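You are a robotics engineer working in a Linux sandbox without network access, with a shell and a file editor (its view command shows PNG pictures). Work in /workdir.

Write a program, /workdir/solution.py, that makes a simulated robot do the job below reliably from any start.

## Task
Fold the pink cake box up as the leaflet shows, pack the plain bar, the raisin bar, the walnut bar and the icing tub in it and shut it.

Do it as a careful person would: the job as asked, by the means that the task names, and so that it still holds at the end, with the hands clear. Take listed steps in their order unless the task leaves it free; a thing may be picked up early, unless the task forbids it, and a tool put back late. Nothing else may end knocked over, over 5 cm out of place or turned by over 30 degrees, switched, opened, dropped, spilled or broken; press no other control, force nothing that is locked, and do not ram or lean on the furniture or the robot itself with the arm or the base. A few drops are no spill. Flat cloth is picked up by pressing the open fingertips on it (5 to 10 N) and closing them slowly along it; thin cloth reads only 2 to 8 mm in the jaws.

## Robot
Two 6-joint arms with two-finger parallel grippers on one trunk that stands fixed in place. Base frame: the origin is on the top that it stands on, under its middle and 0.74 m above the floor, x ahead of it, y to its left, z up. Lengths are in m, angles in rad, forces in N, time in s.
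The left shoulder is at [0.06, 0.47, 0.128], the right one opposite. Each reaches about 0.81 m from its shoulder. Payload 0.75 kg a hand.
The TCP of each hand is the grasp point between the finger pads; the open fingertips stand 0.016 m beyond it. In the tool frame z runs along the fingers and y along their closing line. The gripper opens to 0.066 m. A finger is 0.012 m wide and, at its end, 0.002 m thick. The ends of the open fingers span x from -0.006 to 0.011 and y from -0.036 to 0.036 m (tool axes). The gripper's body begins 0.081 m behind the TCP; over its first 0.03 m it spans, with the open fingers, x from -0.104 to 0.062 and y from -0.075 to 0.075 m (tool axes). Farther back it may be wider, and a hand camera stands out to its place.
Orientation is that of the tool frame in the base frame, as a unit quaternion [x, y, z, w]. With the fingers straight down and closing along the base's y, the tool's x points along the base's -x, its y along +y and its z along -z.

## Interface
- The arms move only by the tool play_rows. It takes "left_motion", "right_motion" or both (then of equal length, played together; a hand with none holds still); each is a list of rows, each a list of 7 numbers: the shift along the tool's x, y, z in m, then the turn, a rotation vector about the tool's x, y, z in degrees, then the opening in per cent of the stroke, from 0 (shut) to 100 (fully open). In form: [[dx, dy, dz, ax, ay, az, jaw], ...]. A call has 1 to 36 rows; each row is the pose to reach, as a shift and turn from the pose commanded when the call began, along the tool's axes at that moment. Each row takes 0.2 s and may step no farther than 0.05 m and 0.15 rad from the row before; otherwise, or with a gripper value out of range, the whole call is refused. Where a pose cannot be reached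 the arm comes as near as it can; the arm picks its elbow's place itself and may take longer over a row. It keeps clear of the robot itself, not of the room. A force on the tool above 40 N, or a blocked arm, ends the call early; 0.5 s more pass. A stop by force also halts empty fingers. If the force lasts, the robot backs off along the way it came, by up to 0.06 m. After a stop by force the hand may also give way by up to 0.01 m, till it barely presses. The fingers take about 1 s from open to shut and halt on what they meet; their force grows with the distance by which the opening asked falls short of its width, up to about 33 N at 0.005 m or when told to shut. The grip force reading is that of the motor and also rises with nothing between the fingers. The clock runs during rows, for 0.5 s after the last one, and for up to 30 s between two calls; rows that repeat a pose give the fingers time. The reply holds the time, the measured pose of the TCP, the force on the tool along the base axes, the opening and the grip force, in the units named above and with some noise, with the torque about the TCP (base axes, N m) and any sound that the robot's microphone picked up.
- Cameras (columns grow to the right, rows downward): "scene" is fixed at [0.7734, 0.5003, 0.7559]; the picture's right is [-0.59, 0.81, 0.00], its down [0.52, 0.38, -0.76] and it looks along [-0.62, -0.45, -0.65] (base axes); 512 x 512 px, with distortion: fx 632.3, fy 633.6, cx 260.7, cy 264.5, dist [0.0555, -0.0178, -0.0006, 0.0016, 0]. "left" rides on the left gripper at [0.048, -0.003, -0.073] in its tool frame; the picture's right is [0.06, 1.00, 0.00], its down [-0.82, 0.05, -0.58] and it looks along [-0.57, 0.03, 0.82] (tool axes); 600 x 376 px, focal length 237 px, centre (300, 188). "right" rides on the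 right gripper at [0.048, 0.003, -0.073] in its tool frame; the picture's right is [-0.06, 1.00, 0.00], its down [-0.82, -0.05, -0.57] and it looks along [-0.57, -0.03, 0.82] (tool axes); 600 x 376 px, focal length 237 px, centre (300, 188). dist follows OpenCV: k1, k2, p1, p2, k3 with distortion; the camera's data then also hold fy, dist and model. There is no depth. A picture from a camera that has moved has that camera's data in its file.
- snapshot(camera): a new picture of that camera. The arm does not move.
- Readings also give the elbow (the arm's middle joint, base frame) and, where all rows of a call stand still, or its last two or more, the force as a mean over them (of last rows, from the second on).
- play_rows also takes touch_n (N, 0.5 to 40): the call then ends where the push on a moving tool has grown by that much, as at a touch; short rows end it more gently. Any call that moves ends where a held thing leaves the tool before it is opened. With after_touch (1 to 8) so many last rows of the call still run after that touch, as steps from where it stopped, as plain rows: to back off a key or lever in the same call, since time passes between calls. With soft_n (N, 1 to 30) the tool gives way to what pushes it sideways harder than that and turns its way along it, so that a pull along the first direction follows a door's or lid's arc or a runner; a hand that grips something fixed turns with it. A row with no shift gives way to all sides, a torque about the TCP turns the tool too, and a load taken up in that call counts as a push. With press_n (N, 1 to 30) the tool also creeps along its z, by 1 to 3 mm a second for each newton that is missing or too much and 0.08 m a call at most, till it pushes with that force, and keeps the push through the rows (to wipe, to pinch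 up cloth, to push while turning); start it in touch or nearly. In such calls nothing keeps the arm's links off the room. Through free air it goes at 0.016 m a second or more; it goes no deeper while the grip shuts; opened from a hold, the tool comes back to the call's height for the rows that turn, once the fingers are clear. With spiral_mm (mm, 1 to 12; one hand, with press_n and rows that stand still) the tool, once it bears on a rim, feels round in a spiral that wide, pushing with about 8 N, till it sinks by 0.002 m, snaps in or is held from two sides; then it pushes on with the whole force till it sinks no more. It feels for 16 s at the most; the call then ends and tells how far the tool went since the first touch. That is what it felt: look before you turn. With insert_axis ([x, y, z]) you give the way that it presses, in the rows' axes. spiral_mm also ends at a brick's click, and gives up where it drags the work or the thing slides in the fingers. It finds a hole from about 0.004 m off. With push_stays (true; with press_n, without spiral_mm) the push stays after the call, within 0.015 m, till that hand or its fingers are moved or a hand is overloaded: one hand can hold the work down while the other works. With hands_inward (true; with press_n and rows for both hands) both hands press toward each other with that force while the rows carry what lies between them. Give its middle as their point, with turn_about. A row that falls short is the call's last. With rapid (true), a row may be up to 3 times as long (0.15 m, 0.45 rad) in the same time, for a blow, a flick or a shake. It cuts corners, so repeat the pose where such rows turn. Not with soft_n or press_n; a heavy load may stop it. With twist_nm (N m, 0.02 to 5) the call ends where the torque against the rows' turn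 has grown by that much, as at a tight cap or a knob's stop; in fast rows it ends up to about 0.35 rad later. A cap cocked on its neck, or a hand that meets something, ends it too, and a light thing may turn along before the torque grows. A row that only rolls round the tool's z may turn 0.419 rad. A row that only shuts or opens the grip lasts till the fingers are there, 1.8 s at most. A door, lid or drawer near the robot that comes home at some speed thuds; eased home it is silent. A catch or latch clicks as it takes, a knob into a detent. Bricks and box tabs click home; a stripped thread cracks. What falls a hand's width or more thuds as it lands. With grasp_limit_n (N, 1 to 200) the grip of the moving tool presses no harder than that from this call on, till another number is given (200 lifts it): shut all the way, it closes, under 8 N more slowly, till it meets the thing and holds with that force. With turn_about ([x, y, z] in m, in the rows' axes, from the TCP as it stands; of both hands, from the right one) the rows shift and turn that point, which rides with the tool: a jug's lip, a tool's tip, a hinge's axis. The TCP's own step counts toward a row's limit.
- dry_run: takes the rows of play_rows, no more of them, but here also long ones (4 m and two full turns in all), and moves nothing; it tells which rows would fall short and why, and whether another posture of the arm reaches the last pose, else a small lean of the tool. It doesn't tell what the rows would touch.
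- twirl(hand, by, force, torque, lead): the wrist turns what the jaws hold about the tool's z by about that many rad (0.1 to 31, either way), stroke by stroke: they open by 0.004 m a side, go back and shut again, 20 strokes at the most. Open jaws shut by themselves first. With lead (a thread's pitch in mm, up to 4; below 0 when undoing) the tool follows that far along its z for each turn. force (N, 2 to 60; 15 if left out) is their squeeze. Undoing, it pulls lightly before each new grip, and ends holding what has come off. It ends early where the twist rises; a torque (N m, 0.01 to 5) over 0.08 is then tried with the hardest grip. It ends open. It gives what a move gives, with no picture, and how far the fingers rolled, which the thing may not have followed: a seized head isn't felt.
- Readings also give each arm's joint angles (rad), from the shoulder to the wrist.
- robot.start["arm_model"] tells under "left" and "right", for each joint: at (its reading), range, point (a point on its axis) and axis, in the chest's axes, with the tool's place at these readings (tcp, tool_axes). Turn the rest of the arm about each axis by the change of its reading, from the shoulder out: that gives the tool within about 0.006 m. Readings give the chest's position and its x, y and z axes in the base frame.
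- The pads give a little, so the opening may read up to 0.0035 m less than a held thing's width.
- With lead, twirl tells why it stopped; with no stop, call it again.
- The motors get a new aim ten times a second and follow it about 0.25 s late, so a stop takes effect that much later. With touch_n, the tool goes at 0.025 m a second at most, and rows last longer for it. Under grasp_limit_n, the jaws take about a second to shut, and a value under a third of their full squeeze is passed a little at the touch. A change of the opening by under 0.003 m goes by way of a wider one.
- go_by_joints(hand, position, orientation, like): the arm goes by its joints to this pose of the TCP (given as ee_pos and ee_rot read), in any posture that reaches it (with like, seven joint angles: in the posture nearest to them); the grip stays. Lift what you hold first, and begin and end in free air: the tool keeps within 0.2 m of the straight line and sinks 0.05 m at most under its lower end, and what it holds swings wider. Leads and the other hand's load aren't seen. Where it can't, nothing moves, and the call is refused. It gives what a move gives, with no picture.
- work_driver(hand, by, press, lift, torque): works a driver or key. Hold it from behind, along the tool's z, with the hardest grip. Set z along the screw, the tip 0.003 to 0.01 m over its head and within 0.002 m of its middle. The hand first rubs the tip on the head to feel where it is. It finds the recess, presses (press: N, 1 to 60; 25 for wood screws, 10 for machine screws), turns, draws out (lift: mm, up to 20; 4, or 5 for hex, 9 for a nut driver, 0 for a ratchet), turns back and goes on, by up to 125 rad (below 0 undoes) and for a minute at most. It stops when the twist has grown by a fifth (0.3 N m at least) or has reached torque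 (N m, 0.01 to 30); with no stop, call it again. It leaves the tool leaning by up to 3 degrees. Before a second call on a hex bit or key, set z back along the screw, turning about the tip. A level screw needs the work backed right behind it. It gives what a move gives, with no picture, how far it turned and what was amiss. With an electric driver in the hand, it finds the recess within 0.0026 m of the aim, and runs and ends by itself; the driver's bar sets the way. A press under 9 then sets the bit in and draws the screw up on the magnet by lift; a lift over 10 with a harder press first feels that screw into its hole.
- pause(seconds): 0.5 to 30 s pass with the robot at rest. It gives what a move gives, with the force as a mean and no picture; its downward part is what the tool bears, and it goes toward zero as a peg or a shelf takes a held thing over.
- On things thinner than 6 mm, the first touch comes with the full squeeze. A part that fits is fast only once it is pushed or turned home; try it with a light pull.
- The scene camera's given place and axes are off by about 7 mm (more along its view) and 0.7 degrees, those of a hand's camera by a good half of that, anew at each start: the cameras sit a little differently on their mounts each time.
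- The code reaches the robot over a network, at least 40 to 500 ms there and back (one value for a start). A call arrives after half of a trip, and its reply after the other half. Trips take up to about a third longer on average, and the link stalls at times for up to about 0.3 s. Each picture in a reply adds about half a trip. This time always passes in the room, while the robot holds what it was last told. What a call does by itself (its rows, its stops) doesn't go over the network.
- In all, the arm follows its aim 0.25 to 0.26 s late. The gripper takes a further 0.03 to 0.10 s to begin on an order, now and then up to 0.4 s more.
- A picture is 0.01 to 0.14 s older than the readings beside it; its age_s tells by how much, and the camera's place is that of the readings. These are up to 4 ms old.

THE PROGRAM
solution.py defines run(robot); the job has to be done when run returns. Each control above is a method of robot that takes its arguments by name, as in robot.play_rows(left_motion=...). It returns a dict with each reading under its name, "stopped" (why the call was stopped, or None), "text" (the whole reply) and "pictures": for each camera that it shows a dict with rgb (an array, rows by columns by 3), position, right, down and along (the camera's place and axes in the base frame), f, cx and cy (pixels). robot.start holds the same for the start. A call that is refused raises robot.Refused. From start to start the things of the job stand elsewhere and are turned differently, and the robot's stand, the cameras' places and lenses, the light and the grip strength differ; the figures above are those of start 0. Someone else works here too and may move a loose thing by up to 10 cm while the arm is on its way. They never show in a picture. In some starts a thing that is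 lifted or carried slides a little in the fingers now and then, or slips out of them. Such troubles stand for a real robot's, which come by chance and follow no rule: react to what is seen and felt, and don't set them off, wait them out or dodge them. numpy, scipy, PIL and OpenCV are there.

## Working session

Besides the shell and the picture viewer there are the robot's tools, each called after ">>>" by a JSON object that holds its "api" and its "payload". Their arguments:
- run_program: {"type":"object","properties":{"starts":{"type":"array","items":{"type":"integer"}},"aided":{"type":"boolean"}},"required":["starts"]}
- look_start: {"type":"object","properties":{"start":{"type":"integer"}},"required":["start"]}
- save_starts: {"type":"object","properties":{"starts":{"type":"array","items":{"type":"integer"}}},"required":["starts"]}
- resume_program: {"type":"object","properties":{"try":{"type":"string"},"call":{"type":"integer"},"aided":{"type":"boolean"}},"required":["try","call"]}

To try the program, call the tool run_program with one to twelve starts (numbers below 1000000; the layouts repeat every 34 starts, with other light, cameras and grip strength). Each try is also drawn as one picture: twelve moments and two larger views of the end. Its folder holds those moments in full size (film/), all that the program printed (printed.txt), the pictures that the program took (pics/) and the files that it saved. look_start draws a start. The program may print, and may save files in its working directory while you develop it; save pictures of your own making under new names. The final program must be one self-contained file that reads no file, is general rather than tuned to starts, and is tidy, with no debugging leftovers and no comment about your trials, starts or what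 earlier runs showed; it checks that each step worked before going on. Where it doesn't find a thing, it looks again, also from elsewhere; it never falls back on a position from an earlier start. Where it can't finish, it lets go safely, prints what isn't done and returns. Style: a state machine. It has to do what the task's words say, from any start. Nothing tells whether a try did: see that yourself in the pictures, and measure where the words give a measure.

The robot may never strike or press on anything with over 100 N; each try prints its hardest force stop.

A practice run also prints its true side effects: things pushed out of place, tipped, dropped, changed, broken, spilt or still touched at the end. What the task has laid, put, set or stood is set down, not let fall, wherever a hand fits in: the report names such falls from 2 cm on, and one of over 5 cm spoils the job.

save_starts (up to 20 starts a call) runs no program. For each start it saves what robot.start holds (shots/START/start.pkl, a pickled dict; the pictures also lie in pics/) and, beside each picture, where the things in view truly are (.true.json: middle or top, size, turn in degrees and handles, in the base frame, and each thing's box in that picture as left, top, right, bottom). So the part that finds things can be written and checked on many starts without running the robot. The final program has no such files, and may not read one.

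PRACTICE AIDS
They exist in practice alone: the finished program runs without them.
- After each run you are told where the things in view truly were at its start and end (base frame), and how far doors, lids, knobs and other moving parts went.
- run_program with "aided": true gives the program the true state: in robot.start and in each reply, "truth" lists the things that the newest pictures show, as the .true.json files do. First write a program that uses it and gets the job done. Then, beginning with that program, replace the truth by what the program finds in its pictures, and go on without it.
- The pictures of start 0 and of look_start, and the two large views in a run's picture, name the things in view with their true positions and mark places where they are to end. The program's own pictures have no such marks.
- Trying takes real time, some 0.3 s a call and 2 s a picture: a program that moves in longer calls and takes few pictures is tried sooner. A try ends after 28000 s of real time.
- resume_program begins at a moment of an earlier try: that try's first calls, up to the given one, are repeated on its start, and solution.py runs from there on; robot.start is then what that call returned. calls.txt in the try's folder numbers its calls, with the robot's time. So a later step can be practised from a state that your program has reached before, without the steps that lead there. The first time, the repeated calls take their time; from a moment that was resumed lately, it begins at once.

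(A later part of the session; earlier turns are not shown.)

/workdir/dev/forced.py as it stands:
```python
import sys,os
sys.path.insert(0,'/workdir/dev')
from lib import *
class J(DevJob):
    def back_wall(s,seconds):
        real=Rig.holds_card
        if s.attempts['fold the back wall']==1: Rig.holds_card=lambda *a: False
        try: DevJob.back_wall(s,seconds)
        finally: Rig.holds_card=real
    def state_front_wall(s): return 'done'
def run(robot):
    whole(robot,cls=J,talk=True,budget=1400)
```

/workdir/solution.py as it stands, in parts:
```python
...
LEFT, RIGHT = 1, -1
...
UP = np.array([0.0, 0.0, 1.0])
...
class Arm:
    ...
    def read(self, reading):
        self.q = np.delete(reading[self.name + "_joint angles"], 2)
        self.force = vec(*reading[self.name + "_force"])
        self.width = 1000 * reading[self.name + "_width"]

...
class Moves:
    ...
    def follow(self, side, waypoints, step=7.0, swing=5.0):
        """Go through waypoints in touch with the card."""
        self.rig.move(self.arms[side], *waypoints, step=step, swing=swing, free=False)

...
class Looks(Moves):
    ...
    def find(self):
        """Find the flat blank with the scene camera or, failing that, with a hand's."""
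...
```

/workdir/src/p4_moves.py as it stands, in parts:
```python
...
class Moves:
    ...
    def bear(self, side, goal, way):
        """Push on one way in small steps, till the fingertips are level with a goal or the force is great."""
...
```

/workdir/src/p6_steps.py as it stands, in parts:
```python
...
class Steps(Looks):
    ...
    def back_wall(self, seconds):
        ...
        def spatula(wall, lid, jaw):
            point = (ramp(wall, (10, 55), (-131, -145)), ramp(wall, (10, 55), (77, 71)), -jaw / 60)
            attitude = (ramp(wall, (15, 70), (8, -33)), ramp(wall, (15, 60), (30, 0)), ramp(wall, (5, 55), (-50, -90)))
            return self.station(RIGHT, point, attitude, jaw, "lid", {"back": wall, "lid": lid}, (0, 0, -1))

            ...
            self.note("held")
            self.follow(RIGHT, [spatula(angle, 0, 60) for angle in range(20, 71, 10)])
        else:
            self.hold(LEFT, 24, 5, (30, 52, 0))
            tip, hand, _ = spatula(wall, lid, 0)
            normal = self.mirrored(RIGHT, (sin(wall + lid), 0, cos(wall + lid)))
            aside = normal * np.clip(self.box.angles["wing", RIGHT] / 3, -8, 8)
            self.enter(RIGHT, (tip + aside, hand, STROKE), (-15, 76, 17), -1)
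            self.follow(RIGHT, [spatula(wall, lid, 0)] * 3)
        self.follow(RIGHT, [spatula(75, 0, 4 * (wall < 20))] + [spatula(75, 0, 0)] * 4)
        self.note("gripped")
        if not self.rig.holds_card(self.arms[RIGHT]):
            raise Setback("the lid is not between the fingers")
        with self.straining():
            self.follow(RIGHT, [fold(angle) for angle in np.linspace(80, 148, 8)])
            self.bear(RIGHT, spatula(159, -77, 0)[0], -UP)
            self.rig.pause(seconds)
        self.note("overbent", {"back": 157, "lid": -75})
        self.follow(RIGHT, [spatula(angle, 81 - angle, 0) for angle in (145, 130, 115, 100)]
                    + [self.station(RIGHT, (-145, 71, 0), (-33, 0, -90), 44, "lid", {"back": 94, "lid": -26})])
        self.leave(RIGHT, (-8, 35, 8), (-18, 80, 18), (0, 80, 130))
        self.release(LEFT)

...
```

```bash
cd /workdir; cmp solution.py dev/solution_051.py && echo "solution = 051"; sed -n 1,94p src/p4_moves.py; python - <<'E'
import glob,re
rows=[]
for f in sorted(glob.glob('runs/0[45]*_start*/out.txt')):
    L=open(f).read().splitlines()
    for i,l in enumerate(L):
        if 'gripped box' in l and 'back=' in l:
            blk=L[i:i+14]
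            g=re.search(r'back=(-?\d+)',l).group(1)
            gt=next((x for x in blk[1:3] if ' r tip' in x),'')
            ob=next((k for k,x in enumerate(blk) if 'overbent' in x),None)
            if ob is None: continue
            b=re.search(r'back=(-?\d+)',blk[ob]); 
            rt=next((x for x in blk[ob+1:ob+3] if ' r tip' in x),'')
            e=next((x for x in blk[ob:] if '== fold the back' in x),'')
            r=re.search(r'back=(-?\d+)',e)
            print(f[5:18],g,gt[gt.find('tip'):][:48],'|',b and b.group(1),rt[rt.find('tip'):][:48],'|',e[21:24],r and r.group(1))
E
```

```text
solution = 051


# ---------------------------------------------------------------- moves in the frame of the box

PARKED = vec(-0.6, -0.45, 1.75, 0, 1.7, 0)
HOLDING_FORCE = 24


def facing(side, heading, pitch, roll=0.0):
    """A tool that points from its arm's side toward the other; headings above 0 turn it toward the robot."""
    return tool(-side * (90 + heading), pitch, -side * roll)


class Moves:
    """Waypoints are (fingertips, hand, jaw). Points are given in the box frame with y toward the arm's side."""

    def __init__(self, robot):
        self.rig = Rig(robot)
        self.arms = self.rig.arms
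        self.box = None

    def mirrored(self, side, vector):
        return self.box.axes @ (vec(*vector) * (1, side, 1))

    def station(self, side, point, attitude, jaw=0.0, panel="floor", angles=None, finger=None):
        """A waypoint in a panel's frame; with finger, the point is the fingertip that lies that way."""
        axes, shift = self.box.bent(angles or {}).frames()[panel]
        hand, tip = facing(side, *attitude), vec(point[0], side * point[1], point[2] - HALF_CARD * (panel == "floor"))
        if finger is not None:
            tip -= hand[:, 1] * np.sign(hand[:, 1] @ (vec(*finger) * (1, side, 1))) * jaw / 2
        return axes @ tip + shift, axes @ hand, jaw

    def fork(self, side, first, second, way, panel="floor", angles=None):
        """A waypoint that has the two fingertips at two points of a panel's frame, pointing about that way."""
        axes, shift = self.box.bent(angles or {}).frames()[panel]
        first, second, way = (axes @ (vec(*v) * (1, side, 1)) for v in (first, second, way))
        across = side * unit(first - second)
        along = unit(way - across * (way @ across))
        hand = np.column_stack([np.cross(across, along), across, along])
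        return shift + (first + second) / 2, hand, float(np.linalg.norm(first - second))

    def on_panel(self, side, panel, point, angles):
        """Where a point of the flat blank comes to lie in the box frame."""
        axes, shift = Box(0, 0, 0, self.box.angles | angles).frames()[panel]
        return (axes @ (vec(*point) * (1, side, 1)) + shift) * (1, side, 1)

    def pushing(self, side, waypoint, force):
        """The waypoint to command so that the fingertips rest at this one while they push with a force."""
        return self.arms[side].leaning(waypoint, self.mirrored(side, force))

    def enter(self, side, waypoint, offset=(0, 0, 90), wrist=1):
        """Swing to a place beside a waypoint, and go straight in from there, slowly at the end."""
        arm, (tip, hand, jaw), offset = self.arms[side], waypoint, self.mirrored(side, offset)
        self.rig.swing(arm, arm.posture(tip + offset, hand, wrist), jaw)
        rows = arm.line([(tip + 14 * unit(offset), hand)])
        self.rig.play({arm: rows + arm.line([waypoint], 5, after=rows)})
        self.rig.settle(arm, tip, hand)

    def follow(self, side, waypoints, step=7.0, swing=5.0):
        """Go through waypoints in touch with the card."""
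        self.rig.move(self.arms[side], *waypoints, step=step, swing=swing, free=False)

    def track(self, side, waypoints, lead=(0, 0, 0), limit=12):
        """Go through waypoints one by one, leading by what the card's push has held the fingertips back.

        A waypoint may end with the force that is expected there.
        """
        arm, lead = self.arms[side], vec(*lead)
        for tip, hand, jaw, *force in waypoints:
            self.follow(side, [self.pushing(side, (tip + lead, hand, jaw), force or (0, 0, 0))], 9, 6)
            lead = np.clip(lead + 0.8 * (tip - arm.pose()[0]), -limit, limit)
        return lead

    def bear(self, side, goal, way):
        """Push on one way in small steps, till the fingertips are level with a goal or the force is great."""
        arm, way = self.arms[side], self.mirrored(side, way)
        for _ in range(5):
            wanting = (goal - arm.pose()[0]) @ way
            if wanting < 0.8 or np.linalg.norm(arm.force) > 27:
                break
            tip, hand = arm.pose(arm.aim)
            self.follow(side, [(tip + way * min(wanting + 0.5, 4), hand), (None,)])

    @contextmanager
    def straining(self):
        """A stop inside only ends the push early; the holding hand, which it has eased, presses anew."""
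        try:
            yield
        except Stopped:
            if self.rig.holder:
                self.rig.pin(*self.rig.holder)

    def leave(self, side, *offsets):
        """Let a hand's push go, then draw it off by offsets, the first one slowly."""
043_start1/ou 79 tip[-85.8 -69.7  81.7] F[ 1.9 -0.3 -1. ] w1 | 154 tip[ -7.8 -80.1  49.3] F[-6.8 -7.1  7.9] w2 |  1  83
043_start29/o 86 tip[-85.6 -68.5  80.1] F[ 1.5 -0.  -0.4] w1 | 153 tip[ -7.8 -81.6  49. ] F[-3.1 -6.   2.4] w2 |  1  81
043_start29/o 77 tip[-81.  -70.7  82.1] F[-0.9 -0.  -1.2] w1 | 156 tip[-11.4 -69.8  50.4] F[-8.8 -3.6 20.8] w1 |  2  85
043_start7/ou 82 tip[-83.4 -69.8  82.2] F[ 1.1 -1.7  0.1] w1 | 154 tip[ -6.  -79.8  51.4] F[-7.3 -8.5 19.8] w1 |  1  84
044_start10/o 72 tip[-85.5 -70.7  80.9] F[2.1 0.8 0.5] w1 | 156 tip[-14.1 -72.9  48.7] F[-10.   -7.9  32.8] w1 |  1  84
044_start17/o 70 tip[-86.4 -69.8  81.4] F[ 2.8 -0.4 -0.4] w1 | 156  |  1  84
044_start2/ou 80 tip[-87.2 -67.3  79.7] F[1.9 0.3 1.5] w2 | 153 tip[-17.7 -73.7  40.5] F[-11.6 -11.5  23.8] w4 |  1  82
044_start26/o 86 tip[-82.8 -70.   81.8] F[1.4 0.9 0.8] w2 | 155 tip[ -7.9 -77.1  47.9] F[-9.5 -8.3 26.3] w3 |  1  82
044_start3/ou 80 tip[-87.7 -69.7  79.3] F[ 0.2  0.2 -0.1] w1 | 156 tip[-14.8 -76.5  45.9] F[-13.3 -11.3  32. ] w2 |  1  84
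044_start31/o 85 tip[-84.1 -70.   82.4] F[-0.3 -2.   0.5] w1 | 156 tip[ -9.  -79.   47.4] F[-12.5 -12.5  25.4] w4 |  4  82
044_start5/ou 69 tip[-83.4 -76.   76.7] F[ 3.3 -4.3 -1.8] w1 | 139 tip[-10.4 -84.9  38.8] F[-11.1 -12.9  19.8] w6 |  1  72
044_start5/ou 75 tip[-83.2 -70.6  82. ] F[-1.6  0.9 -0.2] w1 | 156  |  2  83
044_start8/ou 74 tip[-85.9 -69.9  82.1] F[ 2.2 -0.6 -1. ] w1 | 156 tip[-15.  -71.6  49.6] F[-12.1  -7.7  31.3] w2 |  1  84
045_start1/ou 69 tip[-84.4 -71.   83.9] F[ 3.8 -0.5  0.1] w1 | 157 tip[ -7.5 -71.9  52.4] F[-6.7 -4.5 28.5] w3 |  2  84
045_start11/o 80 tip[-81.7 -78.   74.2] F[ 2.5 -6.  -4.9] w6 | 125 tip[ -8.4 -88.   47.2] F[ -8.4 -10.7   6.8] w8 |  1  66
045_start11/o 76 tip[-81.5 -69.9  82.3] F[-0.1  0.6 -5.5] w1 | 156 tip[ -8.8 -71.   51. ] F[-8.9 -2.8 25.6] w1 |  2  84
045_start13/o 88 tip[-84.8 -68.9  83.2] F[-0.1  0.8  0.5] w2 | 157 tip[ -7.6 -79.7  47.6] F[-1.9 -3.9 13.5] w2 |  1  84
045_start16/o 78 tip[-85.7 -70.   81.5] F[ 1.5 -0.5  0.7] w2 | 155 tip[ -8.8 -76.7  49.2] F[-7.4 -6.7 21.6] w3 |  1  82
045_start22/o 80 tip[-86.2 -70.3  83.1] F[ 1.1 -1.3  0.4] w1 | 155 tip[ -4.5 -78.9  49.2] F[-7.8 -7.8 23.1] w3 |  1  82
045_start25/o 87 tip[-84.6 -69.3  82.3] F[ 0.1 -0.   0.8] w2 | 156 tip[ -7.6 -80.1  47.7] F[-2.2 -5.2 13.4] w2 |  1  83
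045_start28/o 71 tip[-84.1 -70.2  81.8] F[ 2.1 -0.9 -0.5] w1 | 156 tip[ -8.9 -70.5  51. ] F[-6.7 -2.8 24.9] w2 |  2  84
045_start33/o 82 tip[-82.2 -69.2  83.4] F[ 1.2 -0.5 -0.9] w2 | 158 tip[ -3.  -79.1  47.2] F[-0.8 -3.5 15.8] w3 |  1  84
045_start4/ou 74 tip[-84.9 -70.8  81.8] F[ 1.9 -2.  -0.7] w1 | 158 tip[ -9.5 -72.8  47.9] F[-1.9 -3.4 21.2] w2 |  1  84
045_start6/ou 84 tip[-85.3 -70.   81.6] F[ 2.  -1.5 -1. ] w1 | 154 tip[ -7.1 -80.4  48.4] F[-5.7 -7.9 21.1] w2 |  1  81
045_start9/ou 85 tip[-82.  -70.3  83.4] F[-0.8 -1.4  2.7] w2 | 157 tip[ -1.2 -80.5  46.6] F[ 2.4 -0.5 14.6] w3 |  1  84
046_start0/ou 85 tip[-84.2 -69.   85. ] F[-0.5 -0.   1.7] w1 | 157 tip[ -5.3 -80.1  49.3] F[-5.8 -8.  24.3] w2 |  1  84
046_start10/o 73 tip[-85.2 -69.4  84.9] F[ 2.  -0.7 -1.3] w1 | 159 tip[-10.1 -72.   48.8] F[-3.7 -1.9 23.6] w2 |  1  86
046_start19/o 74 tip[-83.5 -69.3  84. ] F[ 1.1 -1.2  0.7] w1 | 158 tip[ -9.4 -70.7  50.2] F[-5.5 -4.5 27.2] w2 |  1  85
046_start2/ou 88 tip[-85.7 -68.6  85.4] F[-0.5 -1.4  2.9] w2 | 158 tip[ -7.  -81.   48.7] F[-2.8 -5.3 15. ] w3 |  1  84
046_start23/o 75 tip[-81.4 -70.4  81.7] F[1.5 0.1 0.2] w1 | 157 tip[ -9.8 -71.6  48.5] F[-4.1 -3.7 19.4] w1 |  1  84
046_start24/o 72 tip[-84.6 -70.8  83.1] F[ 3.9 -1.   0. ] w1 | 158 tip[ -8.3 -72.5  49.9] F[-3.3 -3.1 26.3] w2 |  1  85
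046_start29/o 82 tip[-83.9 -80.1  71.9] F[ 2.  -5.8 -6.9] w2 | 121 tip[ -8.  -90.9  51.4] F[ -8.3 -10.9   8.8] w2 |  1  61
046_start29/o 86 tip[-81.8 -71.1  83.8] F[-0.1 -1.2 -3.3] w16 | 158 tip[-16.  -72.   49.4] F[-10.3  -5.1  23.6] w16 |  2  86
046_start3/ou 76 tip[-83.8 -76.6  75.9] F[ 3.3 -4.5 -5.1] w5 | 116 tip[-10.5 -92.6  48.3] F[ -9.4 -12.8   8.1] w6 |  1  61
046_start3/ou 77 tip[-83.6 -70.8  81.1] F[-0.6 -1.9 -3.7] w1 | 156 tip[-13.  -72.   48.8] F[-4.8 -3.5 21.5] w1 |  2  84
046_start5/ou 81 tip[-83.5 -69.9  83.2] F[ 2.   0.2 -0.6] w1 | 156 tip[ -6.3 -80.8  47.5] F[-2.7 -5.4 16.7] w2 |  1  84
046_start7/ou 87 tip[-85.  -68.7  84.4] F[-0.3  0.1  1.5] w2 | 158 tip[ -3.4 -80.9  48.5] F[-2.8 -4.8 18.6] w3 |  1  84
046_start8/ou 87 tip[-81.6 -70.1  85. ] F[ 2.1  1.  -0.9] w1 | 157 tip[ -6.6 -77.6  49. ] F[-5.1 -4.9 18.2] w2 |  1  84
048_start1026 73 tip[-83.3 -72.   82. ] F[ 3.  -1.5 -0.5] w1 | 158 tip[ -7.4 -73.8  48.5] F[-2.1 -2.5 24.4] w2 |  1  84
048_start1028 76 tip[-82.5 -71.1  84.7] F[ 0.8  0.2 -0.2] w1 | 158 tip[ -9.7 -71.8  49.2] F[-4.8 -2.8 25.1] w2 |  1  84
048_start1034 74 tip[-82.2 -72.   82.4] F[ 2.3 -3.6  0. ] w1 | 157 tip[ -9.  -73.3  49.1] F[-3.4 -3.9 24.6] w2 |  1  84
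048_start1035 74 tip[-84.1 -70.   82.8] F[ 1.1 -0.7 -0.5] w1 | 158 tip[ -8.9 -72.2  48.5] F[-3.2 -2.7 20.5] w2 |  1  84
048_start1038 77 tip[-84.6 -70.1  83.5] F[1.  1.6 0.2] w1 | 158 tip[ -7.1 -74.   48.7] F[-1.4 -1.4 17.4] w3 |  1  85
048_start1041 92 tip[-83.  -69.1  83. ] F[-0.2 -2.7  0.9] w2 | 157 tip[ -1.2 -84.3  48.1] F[-2.  -8.  13.6] w3 |  1  83
048_start1045 76 tip[-83.5 -71.9  81.6] F[ 2.6 -2.2 -0.1] w1 | 157 tip[ -8.8 -73.8  47.3] F[-2.  -1.6 15.3] w2 |  1  84
048_start1047 69 tip[-85.5 -74.7  71.8] F[  4.3  -2.4 -10.4] w1 | 141 tip[-15.2 -78.8  47. ] F[-2.8 -2.6  3.2] w1 |  2  75
048_start1047 82 tip[-82.3 -69.1  83.5] F[-1.1 -1.7  0. ] w1 | 83 tip[ 24.3 -14.8  26.9] F[ 4.8 -0.7  3. ] w0 |  None
048_start1049 73 tip[-82.6 -72.2  82. ] F[ 2.  -2.2  0.8] w1 | 158 tip[-10.5 -72.5  49.2] F[-6.4 -3.1 24.7] w2 |  1  84
048_start1050 75 tip[-82.7 -70.8  82. ] F[ 1.  -0.7  0.2] w1 | 157 tip[ -7.7 -72.3  49.2] F[-3.6 -2.9 24.1] w2 |  1  85
048_start1052 76 tip[-84.1 -70.2  84.6] F[ 1.5 -0.7  1.2] w1 | 159 tip[-11.4 -72.2  49.5] F[-3.9 -3.4 26. ] w2 |  1  84
048_start1053 72 tip[-84.7 -70.   81. ] F[3.1 1.6 0.8] w1 | 157 tip[ -8.6 -72.8  48.1] F[-0.9 -1.2 20.7] w2 |  1  85
050_start1054 73 tip[-83.7 -70.8  83.5] F[1.8 0.  0.2] w1 | 159 tip[ -5.3 -74.8  48.4] F[ 0.4 -1.7 18.7] w3 |  1  86
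050_start1055 79 tip[-81.1 -70.1  83.9] F[ 0.8 -0.8  0.9] w1 | 158 tip[ -4.5 -75.6  48.4] F[ 1.2 -0.9 17.4] w3 |  1  85
050_start1056 75 tip[-83.1 -70.5  83. ] F[ 2.3 -0.3  0.3] w1 | 158 tip[ -9.9 -70.7  49.4] F[-3.9 -1.4 22.5] w2 |  1  85
050_start1057 75 tip[-85.4 -69.8  82.5] F[2.9 0.6 0.2] w1 | 158 tip[ -9.8 -72.   47.7] F[-2.7 -1.2 17.9] w2 |  1  85
050_start1058 75 tip[-85.4 -68.8  82. ] F[2.5 0.6 0. ] w1 | 157 tip[-11.1 -70.6  48.1] F[-1.8 -1.2 17.2] w2 |  1  84
050_start1059 82 tip[-85.  -68.8  83.8] F[ 0.3 -1.   0.6] w2 | 157 tip[ -8.1 -79.8  48.1] F[-3.  -4.4 13.8] w2 |  1  84
050_start1061 81 tip[-86.5 -68.9  83.3] F[ 2.3 -0.6  0.4] w1 | 158 tip[ -6.5 -78.9  47.4] F[-2.5 -3.8 17. ] w3 |  1  85
050_start1063 85 tip[-82.3 -69.4  84. ] F[ 0.8 -0.2  2.3] w2 | 158 tip[ -4.  -80.1  47.7] F[-0.9 -4.7 15.6] w3 |  1  83
050_start1064 74 tip[-82.7 -70.7  84.4] F[ 1.5 -0.1  0. ] w1 | 156 tip[ -6.5 -73.   50.8] F[-6.8 -5.2 28.6] w2 |  1  84
050_start1065 74 tip[-81.8 -70.1  84.7] F[ 2.4  0.2 -0.3] w1 | 158 tip[ -7.5 -72.3  50.3] F[-4.3 -2.4 26.1] w2 |  1  85
050_start1066 74 tip[-84.6 -69.7  82.5] F[1.6 0.5 0.2] w1 | 158 tip[-10.7 -71.8  48.5] F[-2.2 -1.4 20.9] w2 |  1  84
050_start1067 73 tip[-85.4 -70.9  82.1] F[ 2.2 -1.1 -0.7] w1 | 158 tip[ -9.5 -72.3  48.6] F[-1.5 -3.4 20.1] w2 |  1  84
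054_start1133 68 tip[-77.7 -74.3  78. ] F[ 3.5 -0.4  0.3] w1 | 157 tip[  2.5 -74.7  45.6] F[ 3.7  2.  21.2] w3 |  1  85
055_start1110 74 tip[-84.2 -69.6  83.1] F[ 1.8 -1.2  0. ] w1 | 142  |  None
055_start1110 69 tip[-84.8 -76.1  75.1] F[ 3.8 -3.8 -9.7] w1 | 142 tip[-10.7 -81.7  46.1] F[ 0.  -4.5  5.7] w1 |  2  75
055_start1110 78 tip[-80.3 -71.3  83.8] F[-2.4  0.7  0.9] w1 | 159 tip[-10.2 -72.5  49. ] F[-1.2 -2.1 13.3] w1 |  3  86
055_start1120 75 tip[-82.9 -71.2  81.7] F[2.6 0.1 0.8] w1 | 144  |  None
055_start1120 68 tip[-84.6 -74.3  72.8] F[ 3.2 -4.  -9.1] w1 | 144 tip[-11.5 -77.8  46.4] F[-1.8 -3.1  5.4] w1 |  2  77
055_start1120 81 tip[-81.7 -70.1  83.1] F[-1.6 -1.5  3.2] w1 | 158 tip[-12.7 -74.4  48.2] F[-5.7 -6.3 23.3] w1 |  3  84
055_start1129 89 tip[-84.2 -69.9  83.6] F[-0.9 -0.8  1.1] w2 | 157 tip[ -0.9 -82.3  47.2] F[ 0.6 -4.4 16.2] w4 |  3  85
056_start1110 74 tip[-84.9 -68.6  83.7] F[ 2.3 -0.7  0.3] w1 | 158 tip[ -8.4 -69.9  49. ] F[-1.4 -1.3 22.6] w2 |  2  86
056_start1120 76 tip[-81.4 -71.8  83.2] F[ 1.6 -2.2 -0.1] w1 | 148 tip[-11.1 -76.7  46.8] F[ 0.2 -2.   6.9] w1 |  2  78
056_start1120 70 tip[-83.8 -73.5  75.1] F[  0.4  -1.1 -10.8] w1 | 148 tip[-11.1 -76.7  46.8] F[ 0.2 -2.   6.9] w1 |  2  78
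056_start1129 73 tip[-83.  -69.8  83.3] F[ 2.2 -1.2 -0.7] w1 | 153 tip[-10.  -73.1  46.3] F[ 0.1 -0.6 12.3] w1 |  None
056_start1129 69 tip[-83.7 -71.8  74.3] F[ 2.4 -0.8 -9.5] w1 | 153 tip[-10.  -73.1  46.3] F[ 0.1 -0.6 12.3] w1 |  2  82
056_start1133 74 tip[-84.3 -70.   81.9] F[ 1.4  0.8 -0.2] w1 | 151 tip[ -9.7 -76.1  46.4] F[ 1.3 -2.2  9. ] w1 |  2  81
056_start1133 72 tip[-81.8 -73.   76.9] F[ 0.6 -2.3 -8.8] w1 | 151 tip[ -9.7 -76.1  46.4] F[ 1.3 -2.2  9. ] w1 |  2  81
```

```bash
cd /workdir; python - <<'E'
p='src/p6_steps.py'; t=open(p).read()
old="""            self.follow(RIGHT, [spatula(wall, lid, 0)] * 3)
"""
new="""            self.follow(RIGHT, [spatula(wall, lid, 0)] * 3)
            self.follow(RIGHT, [spatula(*angles, 0) for angles in np.linspace((wall, lid), (75, 0), 6)[1:]])
"""
assert t.count(old)==1
open(p,'w').write(t.replace(old,new))
E
sed -n 96,110p src/p6_steps.py; cp dev/forced.py solution.py
```

```text
            self.follow(RIGHT, [spatula(angle, 0, 60) for angle in range(20, 71, 10)])
        else:
            self.hold(LEFT, 24, 5, (30, 52, 0))
            tip, hand, _ = spatula(wall, lid, 0)
            normal = self.mirrored(RIGHT, (sin(wall + lid), 0, cos(wall + lid)))
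            aside = normal * np.clip(self.box.angles["wing", RIGHT] / 3, -8, 8)
            self.enter(RIGHT, (tip + aside, hand, STROKE), (-15, 76, 17), -1)
            self.follow(RIGHT, [spatula(wall, lid, 0)] * 3)
            self.follow(RIGHT, [spatula(*angles, 0) for angles in np.linspace((wall, lid), (75, 0), 6)[1:]])
        self.follow(RIGHT, [spatula(75, 0, 4 * (wall < 20))] + [spatula(75, 0, 0)] * 4)
        self.note("gripped")
        if not self.rig.holds_card(self.arms[RIGHT]):
            raise Setback("the lid is not between the fingers")
        with self.straining():
            self.follow(RIGHT, [fold(angle) for angle in np.linspace(80, 148, 8)])
```

>>> {"api": "run_program", "payload": {"starts": [1133,1129,1120,1105], "aided": true}}

```text
start 1133: the program ran to its end; ended at 386 s after 156 calls; force stops 0; side effects: none; picture: runs/057_start1133/film.png
truly, at the start (base frame, m): pink cake box middle [0.197, -0.042, 0.001], turned 105.0 degrees; plain bar middle [0.277, 0.281, 0.02], turned 89.0 degrees; pink cake box inside top [0.193, -0.043, 0.002], turned 105.0 degrees; raisin bar middle [0.206, 0.298, 0.02], turned 81.0 degrees; walnut bar middle [0.133, 0.291, 0.02], turned 90.0 degrees; icing tub middle [0.065, 0.301, 0.021], turned 86.0 degrees; pink cake box left inner wall middle [0.244, -0.222, 0.001], turned to 0.0 degrees (shut 90.0, open 0.0); small cutting board middle [0.172, 0.293, 0.005], turned 86.0 degrees; pink cake box left wall top middle [0.236, -0.193, 0.001], turned to 0.0 degrees (shut 90.0, open 0.0); pink cake box left front ear middle [0.312, -0.137, 0.001], turned to -0.0 degrees (shut 90.0, open 0.0); pink cake box left outer wall middle [0.228, -0.163, 0.001], turned to 0.0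 degrees (shut 90.0, open 0.0); pink cake box left back ear middle [0.142, -0.181, 0.001], turned to 0.0 degrees (shut 90.0, open 0.0)
truly, at the end (base frame, m): pink cake box middle [0.304, -0.09, 0.001], turned 128.0 degrees; plain bar middle [0.277, 0.281, 0.02], turned 89.0 degrees; pink cake box inside top [0.301, -0.093, 0.002], turned 128.0 degrees; raisin bar middle [0.206, 0.298, 0.02], turned 81.0 degrees; walnut bar middle [0.133, 0.291, 0.02], turned 90.0 degrees; icing tub middle [0.065, 0.301, 0.021], turned 86.0 degrees; pink cake box left lid wing middle [0.287, -0.242, 0.106], turned to 11.0 degrees (shut 90.0, open 0.0); small cutting board middle [0.172, 0.293, 0.005], turned 86.0 degrees; pink cake box tuck flap middle [0.173, -0.193, 0.164], turned to -0.0 degrees (shut 90.0, open 0.0)
truly, parts that move: pink cake box left inner wall turns from 90 (shut) to 0 (open) degrees: 0 at the start, 0 to 0.4 on the way, 0.3 at the end; pink cake box left wall top turns from 90 (shut) to 0 (open) degrees: 0 at the start, -0.3 to 1.5 on the way, 0.8 at the end; pink cake box left front ear turns from 90 (shut) to 0 (open) degrees: -0 at the start, -0 to -0 on the way, -0 at the end; pink cake box left outer wall turns from 90 (shut) to 0 (open) degrees: 0 at the start, -0.2 to 0.1 on the way, 0 at the end; pink cake box left back ear turns from 90 (shut) to 0 (open) degrees: 0 at the start, -48 to 8.8 on the way, -25.5 at the end; pink cake box back wall turns from 90 (shut) to 0 (open) degrees: -0 at the start, -1.2 to 154.5 on the way, 83.3 at the end; pink cake box front wall turns from 90 (shut) to 0 (open) degrees: 0 at the start, -0.9 to 1.2 on the way, 1.2 at the end; pink cake box left lid wing turns from 90 (shut) to 0 (open) degrees: 0 at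 the start, 0 to 12.5 on the way, 11 at the end
END done {'line the box up for the back wall': 3, 'fold the back wall': 2} t=386 real 536s

start 1129: the program ran to its end; ended at 354 s after 139 calls; force stops 0; side effects: none; picture: runs/057_start1129/film.png
truly, at the start (base frame, m): pink cake box middle [0.229, -0.129, 0.001], turned 77.0 degrees; plain bar middle [0.249, 0.244, 0.02], turned 80.0 degrees; pink cake box inside top [0.225, -0.128, 0.002], turned 77.0 degrees; raisin bar middle [0.182, 0.272, 0.02], turned 72.0 degrees; walnut bar middle [0.109, 0.276, 0.02], turned 81.0 degrees; icing tub middle [0.043, 0.297, 0.021], turned 77.0 degrees; pink cake box left front ear middle [0.287, -0.266, 0.001], turned to -0.0 degrees (shut 90.0, open 0.0); pink cake box left inner wall middle [0.187, -0.309, 0.001], turned to 0.0 degrees (shut 90.0, open 0.0); pink cake box left wall top middle [0.194, -0.28, 0.001], turned to 0.0 degrees (shut 90.0, open 0.0); pink cake box left outer wall middle [0.201, -0.25, 0.001], turned to 0.0 degrees (shut 90.0, open 0.0); pink cake box front wall middle [0.316, -0.149, 0.001], turned to 0.0 degrees (shut 90.0, open 0.0); pink cake box left back ear middle [0.116, -0.226, 0.001], turned to 0.0 degrees (shut 90.0, open 0.0); small cutting board middle [0.148, 0.272, 0.005], turned 77.0 degrees
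truly, at the end (base frame, m): pink cake box middle [0.308, -0.091, 0.001], turned 129.0 degrees; plain bar middle [0.249, 0.244, 0.02], turned 80.0 degrees; pink cake box inside top [0.305, -0.094, 0.002], turned 129.0 degrees; raisin bar middle [0.182, 0.272, 0.02], turned 72.0 degrees; walnut bar middle [0.109, 0.276, 0.02], turned 81.0 degrees; icing tub middle [0.043, 0.297, 0.021], turned 77.0 degrees; pink cake box left lid wing middle [0.292, -0.245, 0.105], turned to 11.6 degrees (shut 90.0, open 0.0); pink cake box tuck flap middle [0.176, -0.2, 0.161], turned to -0.0 degrees (shut 90.0, open 0.0)
truly, parts that move: pink cake box left front ear turns from 90 (shut) to 0 (open) degrees: -0 at the start, -0 to -0 on the way, -0 at the end; pink cake box left inner wall turns from 90 (shut) to 0 (open) degrees: 0 at the start, 0 to 0 on the way, -0 at the end; pink cake box left wall top turns from 90 (shut) to 0 (open) degrees: 0 at the start, 0 to 1.1 on the way, 0.8 at the end; pink cake box left outer wall turns from 90 (shut) to 0 (open) degrees: 0 at the start, -0.3 to 0.1 on the way, 0 at the end; pink cake box front wall turns from 90 (shut) to 0 (open) degrees: 0 at the start, -0.6 to 6.7 on the way, 1.1 at the end; pink cake box left back ear turns from 90 (shut) to 0 (open) degrees: 0 at the start, -37.2 to 0 on the way, -19 at the end; pink cake box back wall turns from 90 (shut) to 0 (open) degrees: -0 at the start, -1.2 to 152 on the way, 81.4 at the end; pink cake box right outer wall turns from 90 (shut) to 0 (open) degrees: 0 at the start, -0.1 to 1.8 on the way, 0 at the end
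END done {'line the box up for the back wall': 2, 'fold the back wall': 2} t=353 real 497s

start 1120: the program ran to its end; ended at 437 s after 162 calls; force stops 0; side effects: none; picture: runs/057_start1120/film.png
truly, at the start (base frame, m): pink cake box middle [0.147, -0.031, 0.001], turned 108.0 degrees; plain bar middle [0.205, 0.285, 0.02], turned 93.0 degrees; pink cake box inside top [0.143, -0.033, 0.002], turned 108.0 degrees; raisin bar middle [0.133, 0.297, 0.02], turned 85.0 degrees; walnut bar middle [0.061, 0.285, 0.02], turned 94.0 degrees; icing tub middle [-0.008, 0.289, 0.021], turned 90.0 degrees; pink cake box front wall middle [0.232, -0.004, 0.001], turned to 0.0 degrees (shut 90.0, open 0.0); pink cake box left front ear middle [0.267, -0.119, 0.001], turned to -0.0 degrees (shut 90.0, open 0.0); pink cake box right front ear middle [0.194, 0.11, 0.001], turned to -0.0 degrees (shut 90.0, open 0.0); pink cake box left outer wall middle [0.185, -0.15, 0.001], turned to 0.0 degrees (shut 90.0, open 0.0); pink cake box right outer wall middle [0.109, 0.087, 0.001], turned to 0.0 degrees (shut 90.0, open 0.0); pink cake box left wall top middle [0.194, -0.179, 0.001], turned to 0.0 degrees (shut 90.0, open 0.0); pink cake box right wall top middle [0.099, 0.116, 0.001], turned to 0.0 degrees (shut 90.0, open 0.0); pink cake box left inner wall middle [0.204, -0.208, 0.001], turned to 0.0 degrees (shut 90.0, open 0.0); pink cake box back wall middle [0.061, -0.059, 0.001], turned to -0.0 degrees (shut 90.0, open 0.0); pink cake box right inner wall middle [0.09, 0.145, 0.001], turned to 0.0 degrees (shut 90.0, open 0.0)
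truly, at the end (base frame, m): pink cake box middle [0.258, -0.09, 0.001], turned 128.0 degrees; plain bar middle [0.205, 0.285, 0.02], turned 93.0 degrees; pink cake box inside top [0.255, -0.092, 0.002], turned 128.0 degrees; raisin bar middle [0.133, 0.297, 0.02], turned 85.0 degrees; walnut bar middle [0.061, 0.285, 0.02], turned 94.0 degrees; icing tub middle [-0.008, 0.289, 0.021], turned 90.0 degrees; pink cake box left lid wing middle [0.241, -0.24, 0.105], turned to 11.4 degrees (shut 90.0, open 0.0)
truly, parts that move: pink cake box front wall turns from 90 (shut) to 0 (open) degrees: 0 at the start, -0.7 to 3.9 on the way, 1.2 at the end; pink cake box left front ear turns from 90 (shut) to 0 (open) degrees: -0 at the start, -0 to 0.1 on the way, 0.1 at the end; pink cake box right front ear turns from 90 (shut) to 0 (open) degrees: -0 at the start, -0 to 3 on the way, 0.9 at the end; pink cake box left outer wall turns from 90 (shut) to 0 (open) degrees: 0 at the start, -0.1 to 0.1 on the way, 0.1 at the end; pink cake box right outer wall turns from 90 (shut) to 0 (open) degrees: 0 at the start, -0.2 to 0.5 on the way, 0.4 at the end; pink cake box left wall top turns from 90 (shut) to 0 (open) degrees: 0 at the start, 0 to 1.3 on the way, 0.7 at the end; pink cake box right wall top turns from 90 (shut) to 0 (open) degrees: 0 at the start, 0 to 1.2 on the way, 1 at the end; pink cake box left inner wall turns from 90 (shut) to 0 (open) degrees: 0 at the start, 0 to 0 on the way, -0 at the end
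END done {'line the box up for the back wall': 2, 'fold the back wall': 3} t=437 real 588s

start 1105: the program ran to its end; ended at 578 s after 237 calls; force stops 0; side effects: none; picture: runs/057_start1105/film.png
truly, at the start (base frame, m): pink cake box middle [0.176, -0.056, 0.001], turned 64.0 degrees; plain bar middle [0.217, 0.297, 0.02], turned 93.0 degrees; pink cake box inside top [0.173, -0.054, 0.002], turned 64.0 degrees; raisin bar middle [0.145, 0.308, 0.02], turned 85.0 degrees; walnut bar middle [0.073, 0.296, 0.02], turned 94.0 degrees; icing tub middle [0.004, 0.301, 0.021], turned 90.0 degrees; small cutting board middle [0.112, 0.301, 0.005], turned 90.0 degrees; pink cake box left front ear middle [0.202, -0.203, 0.001], turned to -0.0 degrees (shut 90.0, open 0.0); pink cake box right inner wall middle [0.259, 0.11, 0.001], turned to 0.0 degrees (shut 90.0, open 0.0); pink cake box right wall top middle [0.246, 0.083, 0.001], turned to 0.0 degrees (shut 90.0, open 0.0); pink cake box left inner wall middle [0.094, -0.222, 0.001], turned to 0.0 degrees (shut 90.0, open 0.0); pink cake box left wall top middle [0.107, -0.195, 0.001], turned to 0.0 degrees (shut 90.0, open 0.0); pink cake box front wall middle [0.256, -0.096, 0.001], turned to 0.0 degrees (shut 90.0, open 0.0); pink cake box right back ear middle [0.151, 0.091, 0.001], turned to 0.0 degrees (shut 90.0, open 0.0)
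truly, at the end (base frame, m): pink cake box middle [0.317, -0.086, 0.001], turned 127.0 degrees; plain bar middle [0.217, 0.297, 0.02], turned 93.0 degrees; pink cake box inside top [0.314, -0.089, 0.002], turned 127.0 degrees; raisin bar middle [0.145, 0.308, 0.02], turned 85.0 degrees; walnut bar middle [0.073, 0.296, 0.02], turned 94.0 degrees; icing tub middle [0.004, 0.301, 0.021], turned 90.0 degrees; pink cake box left lid wing middle [0.296, -0.238, 0.104], turned to 7.4 degrees (shut 90.0, open 0.0)
truly, parts that move: pink cake box left front ear turns from 90 (shut) to 0 (open) degrees: -0 at the start, -0 to -0 on the way, -0 at the end; pink cake box right inner wall turns from 90 (shut) to 0 (open) degrees: 0 at the start, 0 to 0.4 on the way, 0.3 at the end; pink cake box right wall top turns from 90 (shut) to 0 (open) degrees: 0 at the start, 0 to 1 on the way, 0.3 at the end; pink cake box left inner wall turns from 90 (shut) to 0 (open) degrees: 0 at the start, 0 to 0.2 on the way, 0.1 at the end; pink cake box left wall top turns from 90 (shut) to 0 (open) degrees: 0 at the start, -0.1 to 1.4 on the way, 0.7 at the end; pink cake box front wall turns from 90 (shut) to 0 (open) degrees: 0 at the start, -0.6 to 2.7 on the way, 1.2 at the end; pink cake box right back ear turns from 90 (shut) to 0 (open) degrees: 0 at the start, -63.3 to 0 on the way, -35.4 at the end; pink cake box left outer wall turns from 90 (shut) to 0 (open) degrees: 0 at the start, -0.4 to 0.1 on the way, 0.1 at the end
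END done {'line the box up for the back wall': 5, 'fold the back wall': 3} t=578 real 837s
```

```bash
cd /workdir; cp dev/solution_051.py solution.py; for s in 1133 1129 1120 1105; do echo "#### $s"; cut -c1-200 runs/057_start$s/out.txt | sed -n '/Trying/,$p'; done
```

```text
#### 1133
Trying to fold the back wall: the lid is not between the fingers
== fold the back wall 1 t=240 [108]  box[308. -93.  17.] be-=2 back=31 wing-=11
   seen [-0.2  0.6  0.2] be-=-6/2 lid=-11/-0 back=39/31
== line the box up for the back wall 3 t=288 [126]  box[306. -89.  37.] be-=2 back=31 wing-=11
   seen [1.3 0.2 0.5] lid=-8/-0 tuck=5/-0 back=36/31
[141]   gripped box[301. -90.  37.] tilt1 z2 be-=2 back=75 wing-=7
[141]     r tip[-83.9 -69.8  78.2] F[-3.4  0.1 -5.5] w1
[141]     l tip[19.1  5.7  6.9] F[-0.1  2.1 25.8] w0
[146]   overbent box[304. -90.  38.] be-=-48 back=154 wing-=5 lid=-74
[146]     r tip[-11.4 -72.4  46.4] F[-0.6 -0.8  9.1] w1
[146]     l tip[21.   4.8  6.9] F[ 1.6  1.7 25.9] w0
== fold the back wall 2 t=386 [156]  box[304. -90.  38.] be-=-26 back=83 wing-=11 lid=-36 be+=-26
   seen [0.2 0.2 0.6] 
The box is folded, packed and shut.
MARK 156 end
#### 1129
Trying to fold the back wall: the lid is not between the fingers
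== fold the back wall 1 t=207 [93]  box[ 306. -100.   23.] back=29 wing-=11
   seen [0.7 1.2 0.2] wing-=5/11 wing+=-10/0 be-=-8/0 lid=-12/-0 back=39/29
== line the box up for the back wall 2 t=258 [113]  box[307. -91.  39.] back=28 wing-=11
   seen [0.5 0.6 0.1] wing-=5/11 lid=-7/-0 back=34/28
[125]   gripped box[305. -91.  38.] back=73 lid=4 wing-=8
[125]     r tip[-83.8 -71.2  74.8] F[-1.7  1.2 -5.1] w1
[125]     l tip[23.2  8.   6.4] F[-1.4 -0.5 25.3] w0
[129]   overbent box[307. -91.  40.] be-=-37 back=152 lid=-72 wing-=6
[129]     r tip[-12.2 -73.   46.5] F[-1.5 -1.7 11. ] w1
[129]     l tip[24.4  7.6  6. ] F[ 0.7  1.9 26.6] w0
== fold the back wall 2 t=353 [139]  box[308. -91.  39.] be-=-19 back=81 lid=-36 wing-=12 be+=-19
   seen [0.2 0.3 0.6] 
The box is folded, packed and shut.
MARK 139 end
#### 1120
Trying to fold the back wall: the lid is not between the fingers
== fold the back wall 1 t=194 [83]  box[259. -94.  22.] back=30 wing-=11
   seen [0.5 0.7 0.3] be-=-7/0
== line the box up for the back wall 2 t=244 [103]  box[260. -87.  40.] back=30 wing-=11
   seen [-0.5  0.7 -0. ] 
[116]   gripped box[258. -88.  38.] tilt2 z4 front=3 back=73 wing-=8
[116]     r tip[-83.3 -71.5  79.3] F[-2.9  0.4 -8. ] w1
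[116]     l tip[21.9  6.2  7.1] F[ 0.9  2.6 24.2] w0
[121]   overbent box[262. -87.  41.] back=151 be-=-32 wing-=5 lid=-69
[121]     r tip[ -9.8 -75.7  47. ] F[ 0.4 -2.1  7.1] w1
[121]     l tip[25.8  4.9  5.9] F[ 1.6  2.  25.7] w0
== fold the back wall 2 t=339 [131]  box[261. -88.  40.] back=81 be-=-16 wing-=11 lid=-33 be+=-16
   seen [0.  1.2 0.4] lid=-26/-33 back=76/81
[145]   gripped box[259. -90.  38.] back=87 be-=-16 wing-=8 lid=-15
[145]     r tip[-78.8 -68.6  86.3] F[-2.4 -2.8  5.4] w1
[145]     l tip[20.6  4.9  5.4] F[ 0.3  2.1 25.7] w0
[152]   overbent box[263. -88.  40.] back=159 be-=-60 wing-=3 lid=-79 be+=-66
[152]     r tip[-11.2 -72.3  50.4] F[ -8.8 -10.   28.6] w1
[152]     l tip[24.2  5.4  5.6] F[ 5.2  8.2 27.4] w0
== fold the back wall 3 t=437 [162]  box[258. -90.  38.] back=86 be-=-33 wing-=11 lid=-41 be+=-37
   seen [-0.5 -0.4 -0.2] 
The box is folded, packed and shut.
MARK 162 end
#### 1105
Trying to fold the back wall: the lid is not between the fingers
== fold the back wall 1 t=234 [105]  box[300. -93.  15.] be-=3 back=34 wing-=9
   seen [-0.8  0.2  0.4] lid=-7/-0
== line the box up for the back wall 3 t=286 [128]  box[307. -89.  23.] be-=3 wing-=9
   seen [-1.1 -0.2  0.8] 
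== line the box up for the back wall 4 t=332 [147]  box[309. -88.  32.] be-=3 wing-=9
   seen [-1.   1.   0.4] 
== line the box up for the back wall 5 t=380 [170]  box[315. -83.  36.] be-=3 back=33 wing-=9
   seen [-1.2  0.8  0.2] 
[185]   gripped box[313. -85.  34.] tilt1 z2 be-=2 back=74 wing-=8
[185]     r tip[-84.1 -72.5  78.2] F[-1.8  0.7 -7.3] w1
[185]     l tip[22.7  4.7  6.7] F[ 0.5  1.5 23.2] w0
[190]   overbent box[316. -85.  37.] be-=-40 back=153 wing-=6 lid=-73
[190]     r tip[-11.3 -76.7  46.4] F[-1.2 -2.2 10.9] w1
[190]     l tip[25.1  4.2  5.9] F[ 1.1  0.3 25.8] w0
== fold the back wall 2 t=474 [200]  box[316. -86.  36.] be+=-20 be-=-20 back=82 wing-=9 lid=-37
   seen [-0.3  0.4  1. ] 
[214]   gripped box[316. -84.  36.] be-=-18 back=78 wing-=6 lid=-5
[214]     r tip[-80.3 -70.8  84.5] F[-1.3  0.6  2.1] w1
[214]     l tip[24.8  3.2  6.1] F[ 0.8  4.4 27.8] w0
[227]   overbent box[316. -85.  37.] be+=-63 be-=-56 back=159 wing-=6 lid=-80
[227]     r tip[-11.1 -71.7  49.7] F[-1.9 -1.5 19.9] w1
[227]     l tip[26.1  3.1  5.6] F[ 2.4  3.8 27.2] w0
== fold the back wall 3 t=578 [237]  box[317. -86.  37.] be+=-35 be-=-31 back=86 wing-=7 lid=-40
   seen [-0.8 -1.   0.2] 
The box is folded, packed and shut.
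MARK 237 end
```

```bash
cd /workdir; python - <<'E'
def sub(p,old,new):
    t=open(p).read(); assert t.count(old)==1,old; open(p,'w').write(t.replace(old,new))
sub('src/p4_moves.py',"def bear(self, side, goal, way):","def bear(self, side, goal, way, force=27):")
sub('src/p4_moves.py',"are level with a goal or the force is great.","are level with a goal or push with a force.")
sub('src/p4_moves.py',"np.linalg.norm(arm.force) > 27:","np.linalg.norm(arm.force) > force:")
sub('src/p6_steps.py',"""            self.bear(RIGHT, spatula(159, -77, 0)[0], -UP)
""","""            deepest = spatula(159, -77, 0)[0]
            self.bear(RIGHT, deepest, -UP)
            self.bear(RIGHT, deepest - 9 * UP, -UP, 14)  # a grip nearer to the crease has farther to go
""")
E
cp dev/forced.py solution.py
```

```text
(no output)
```

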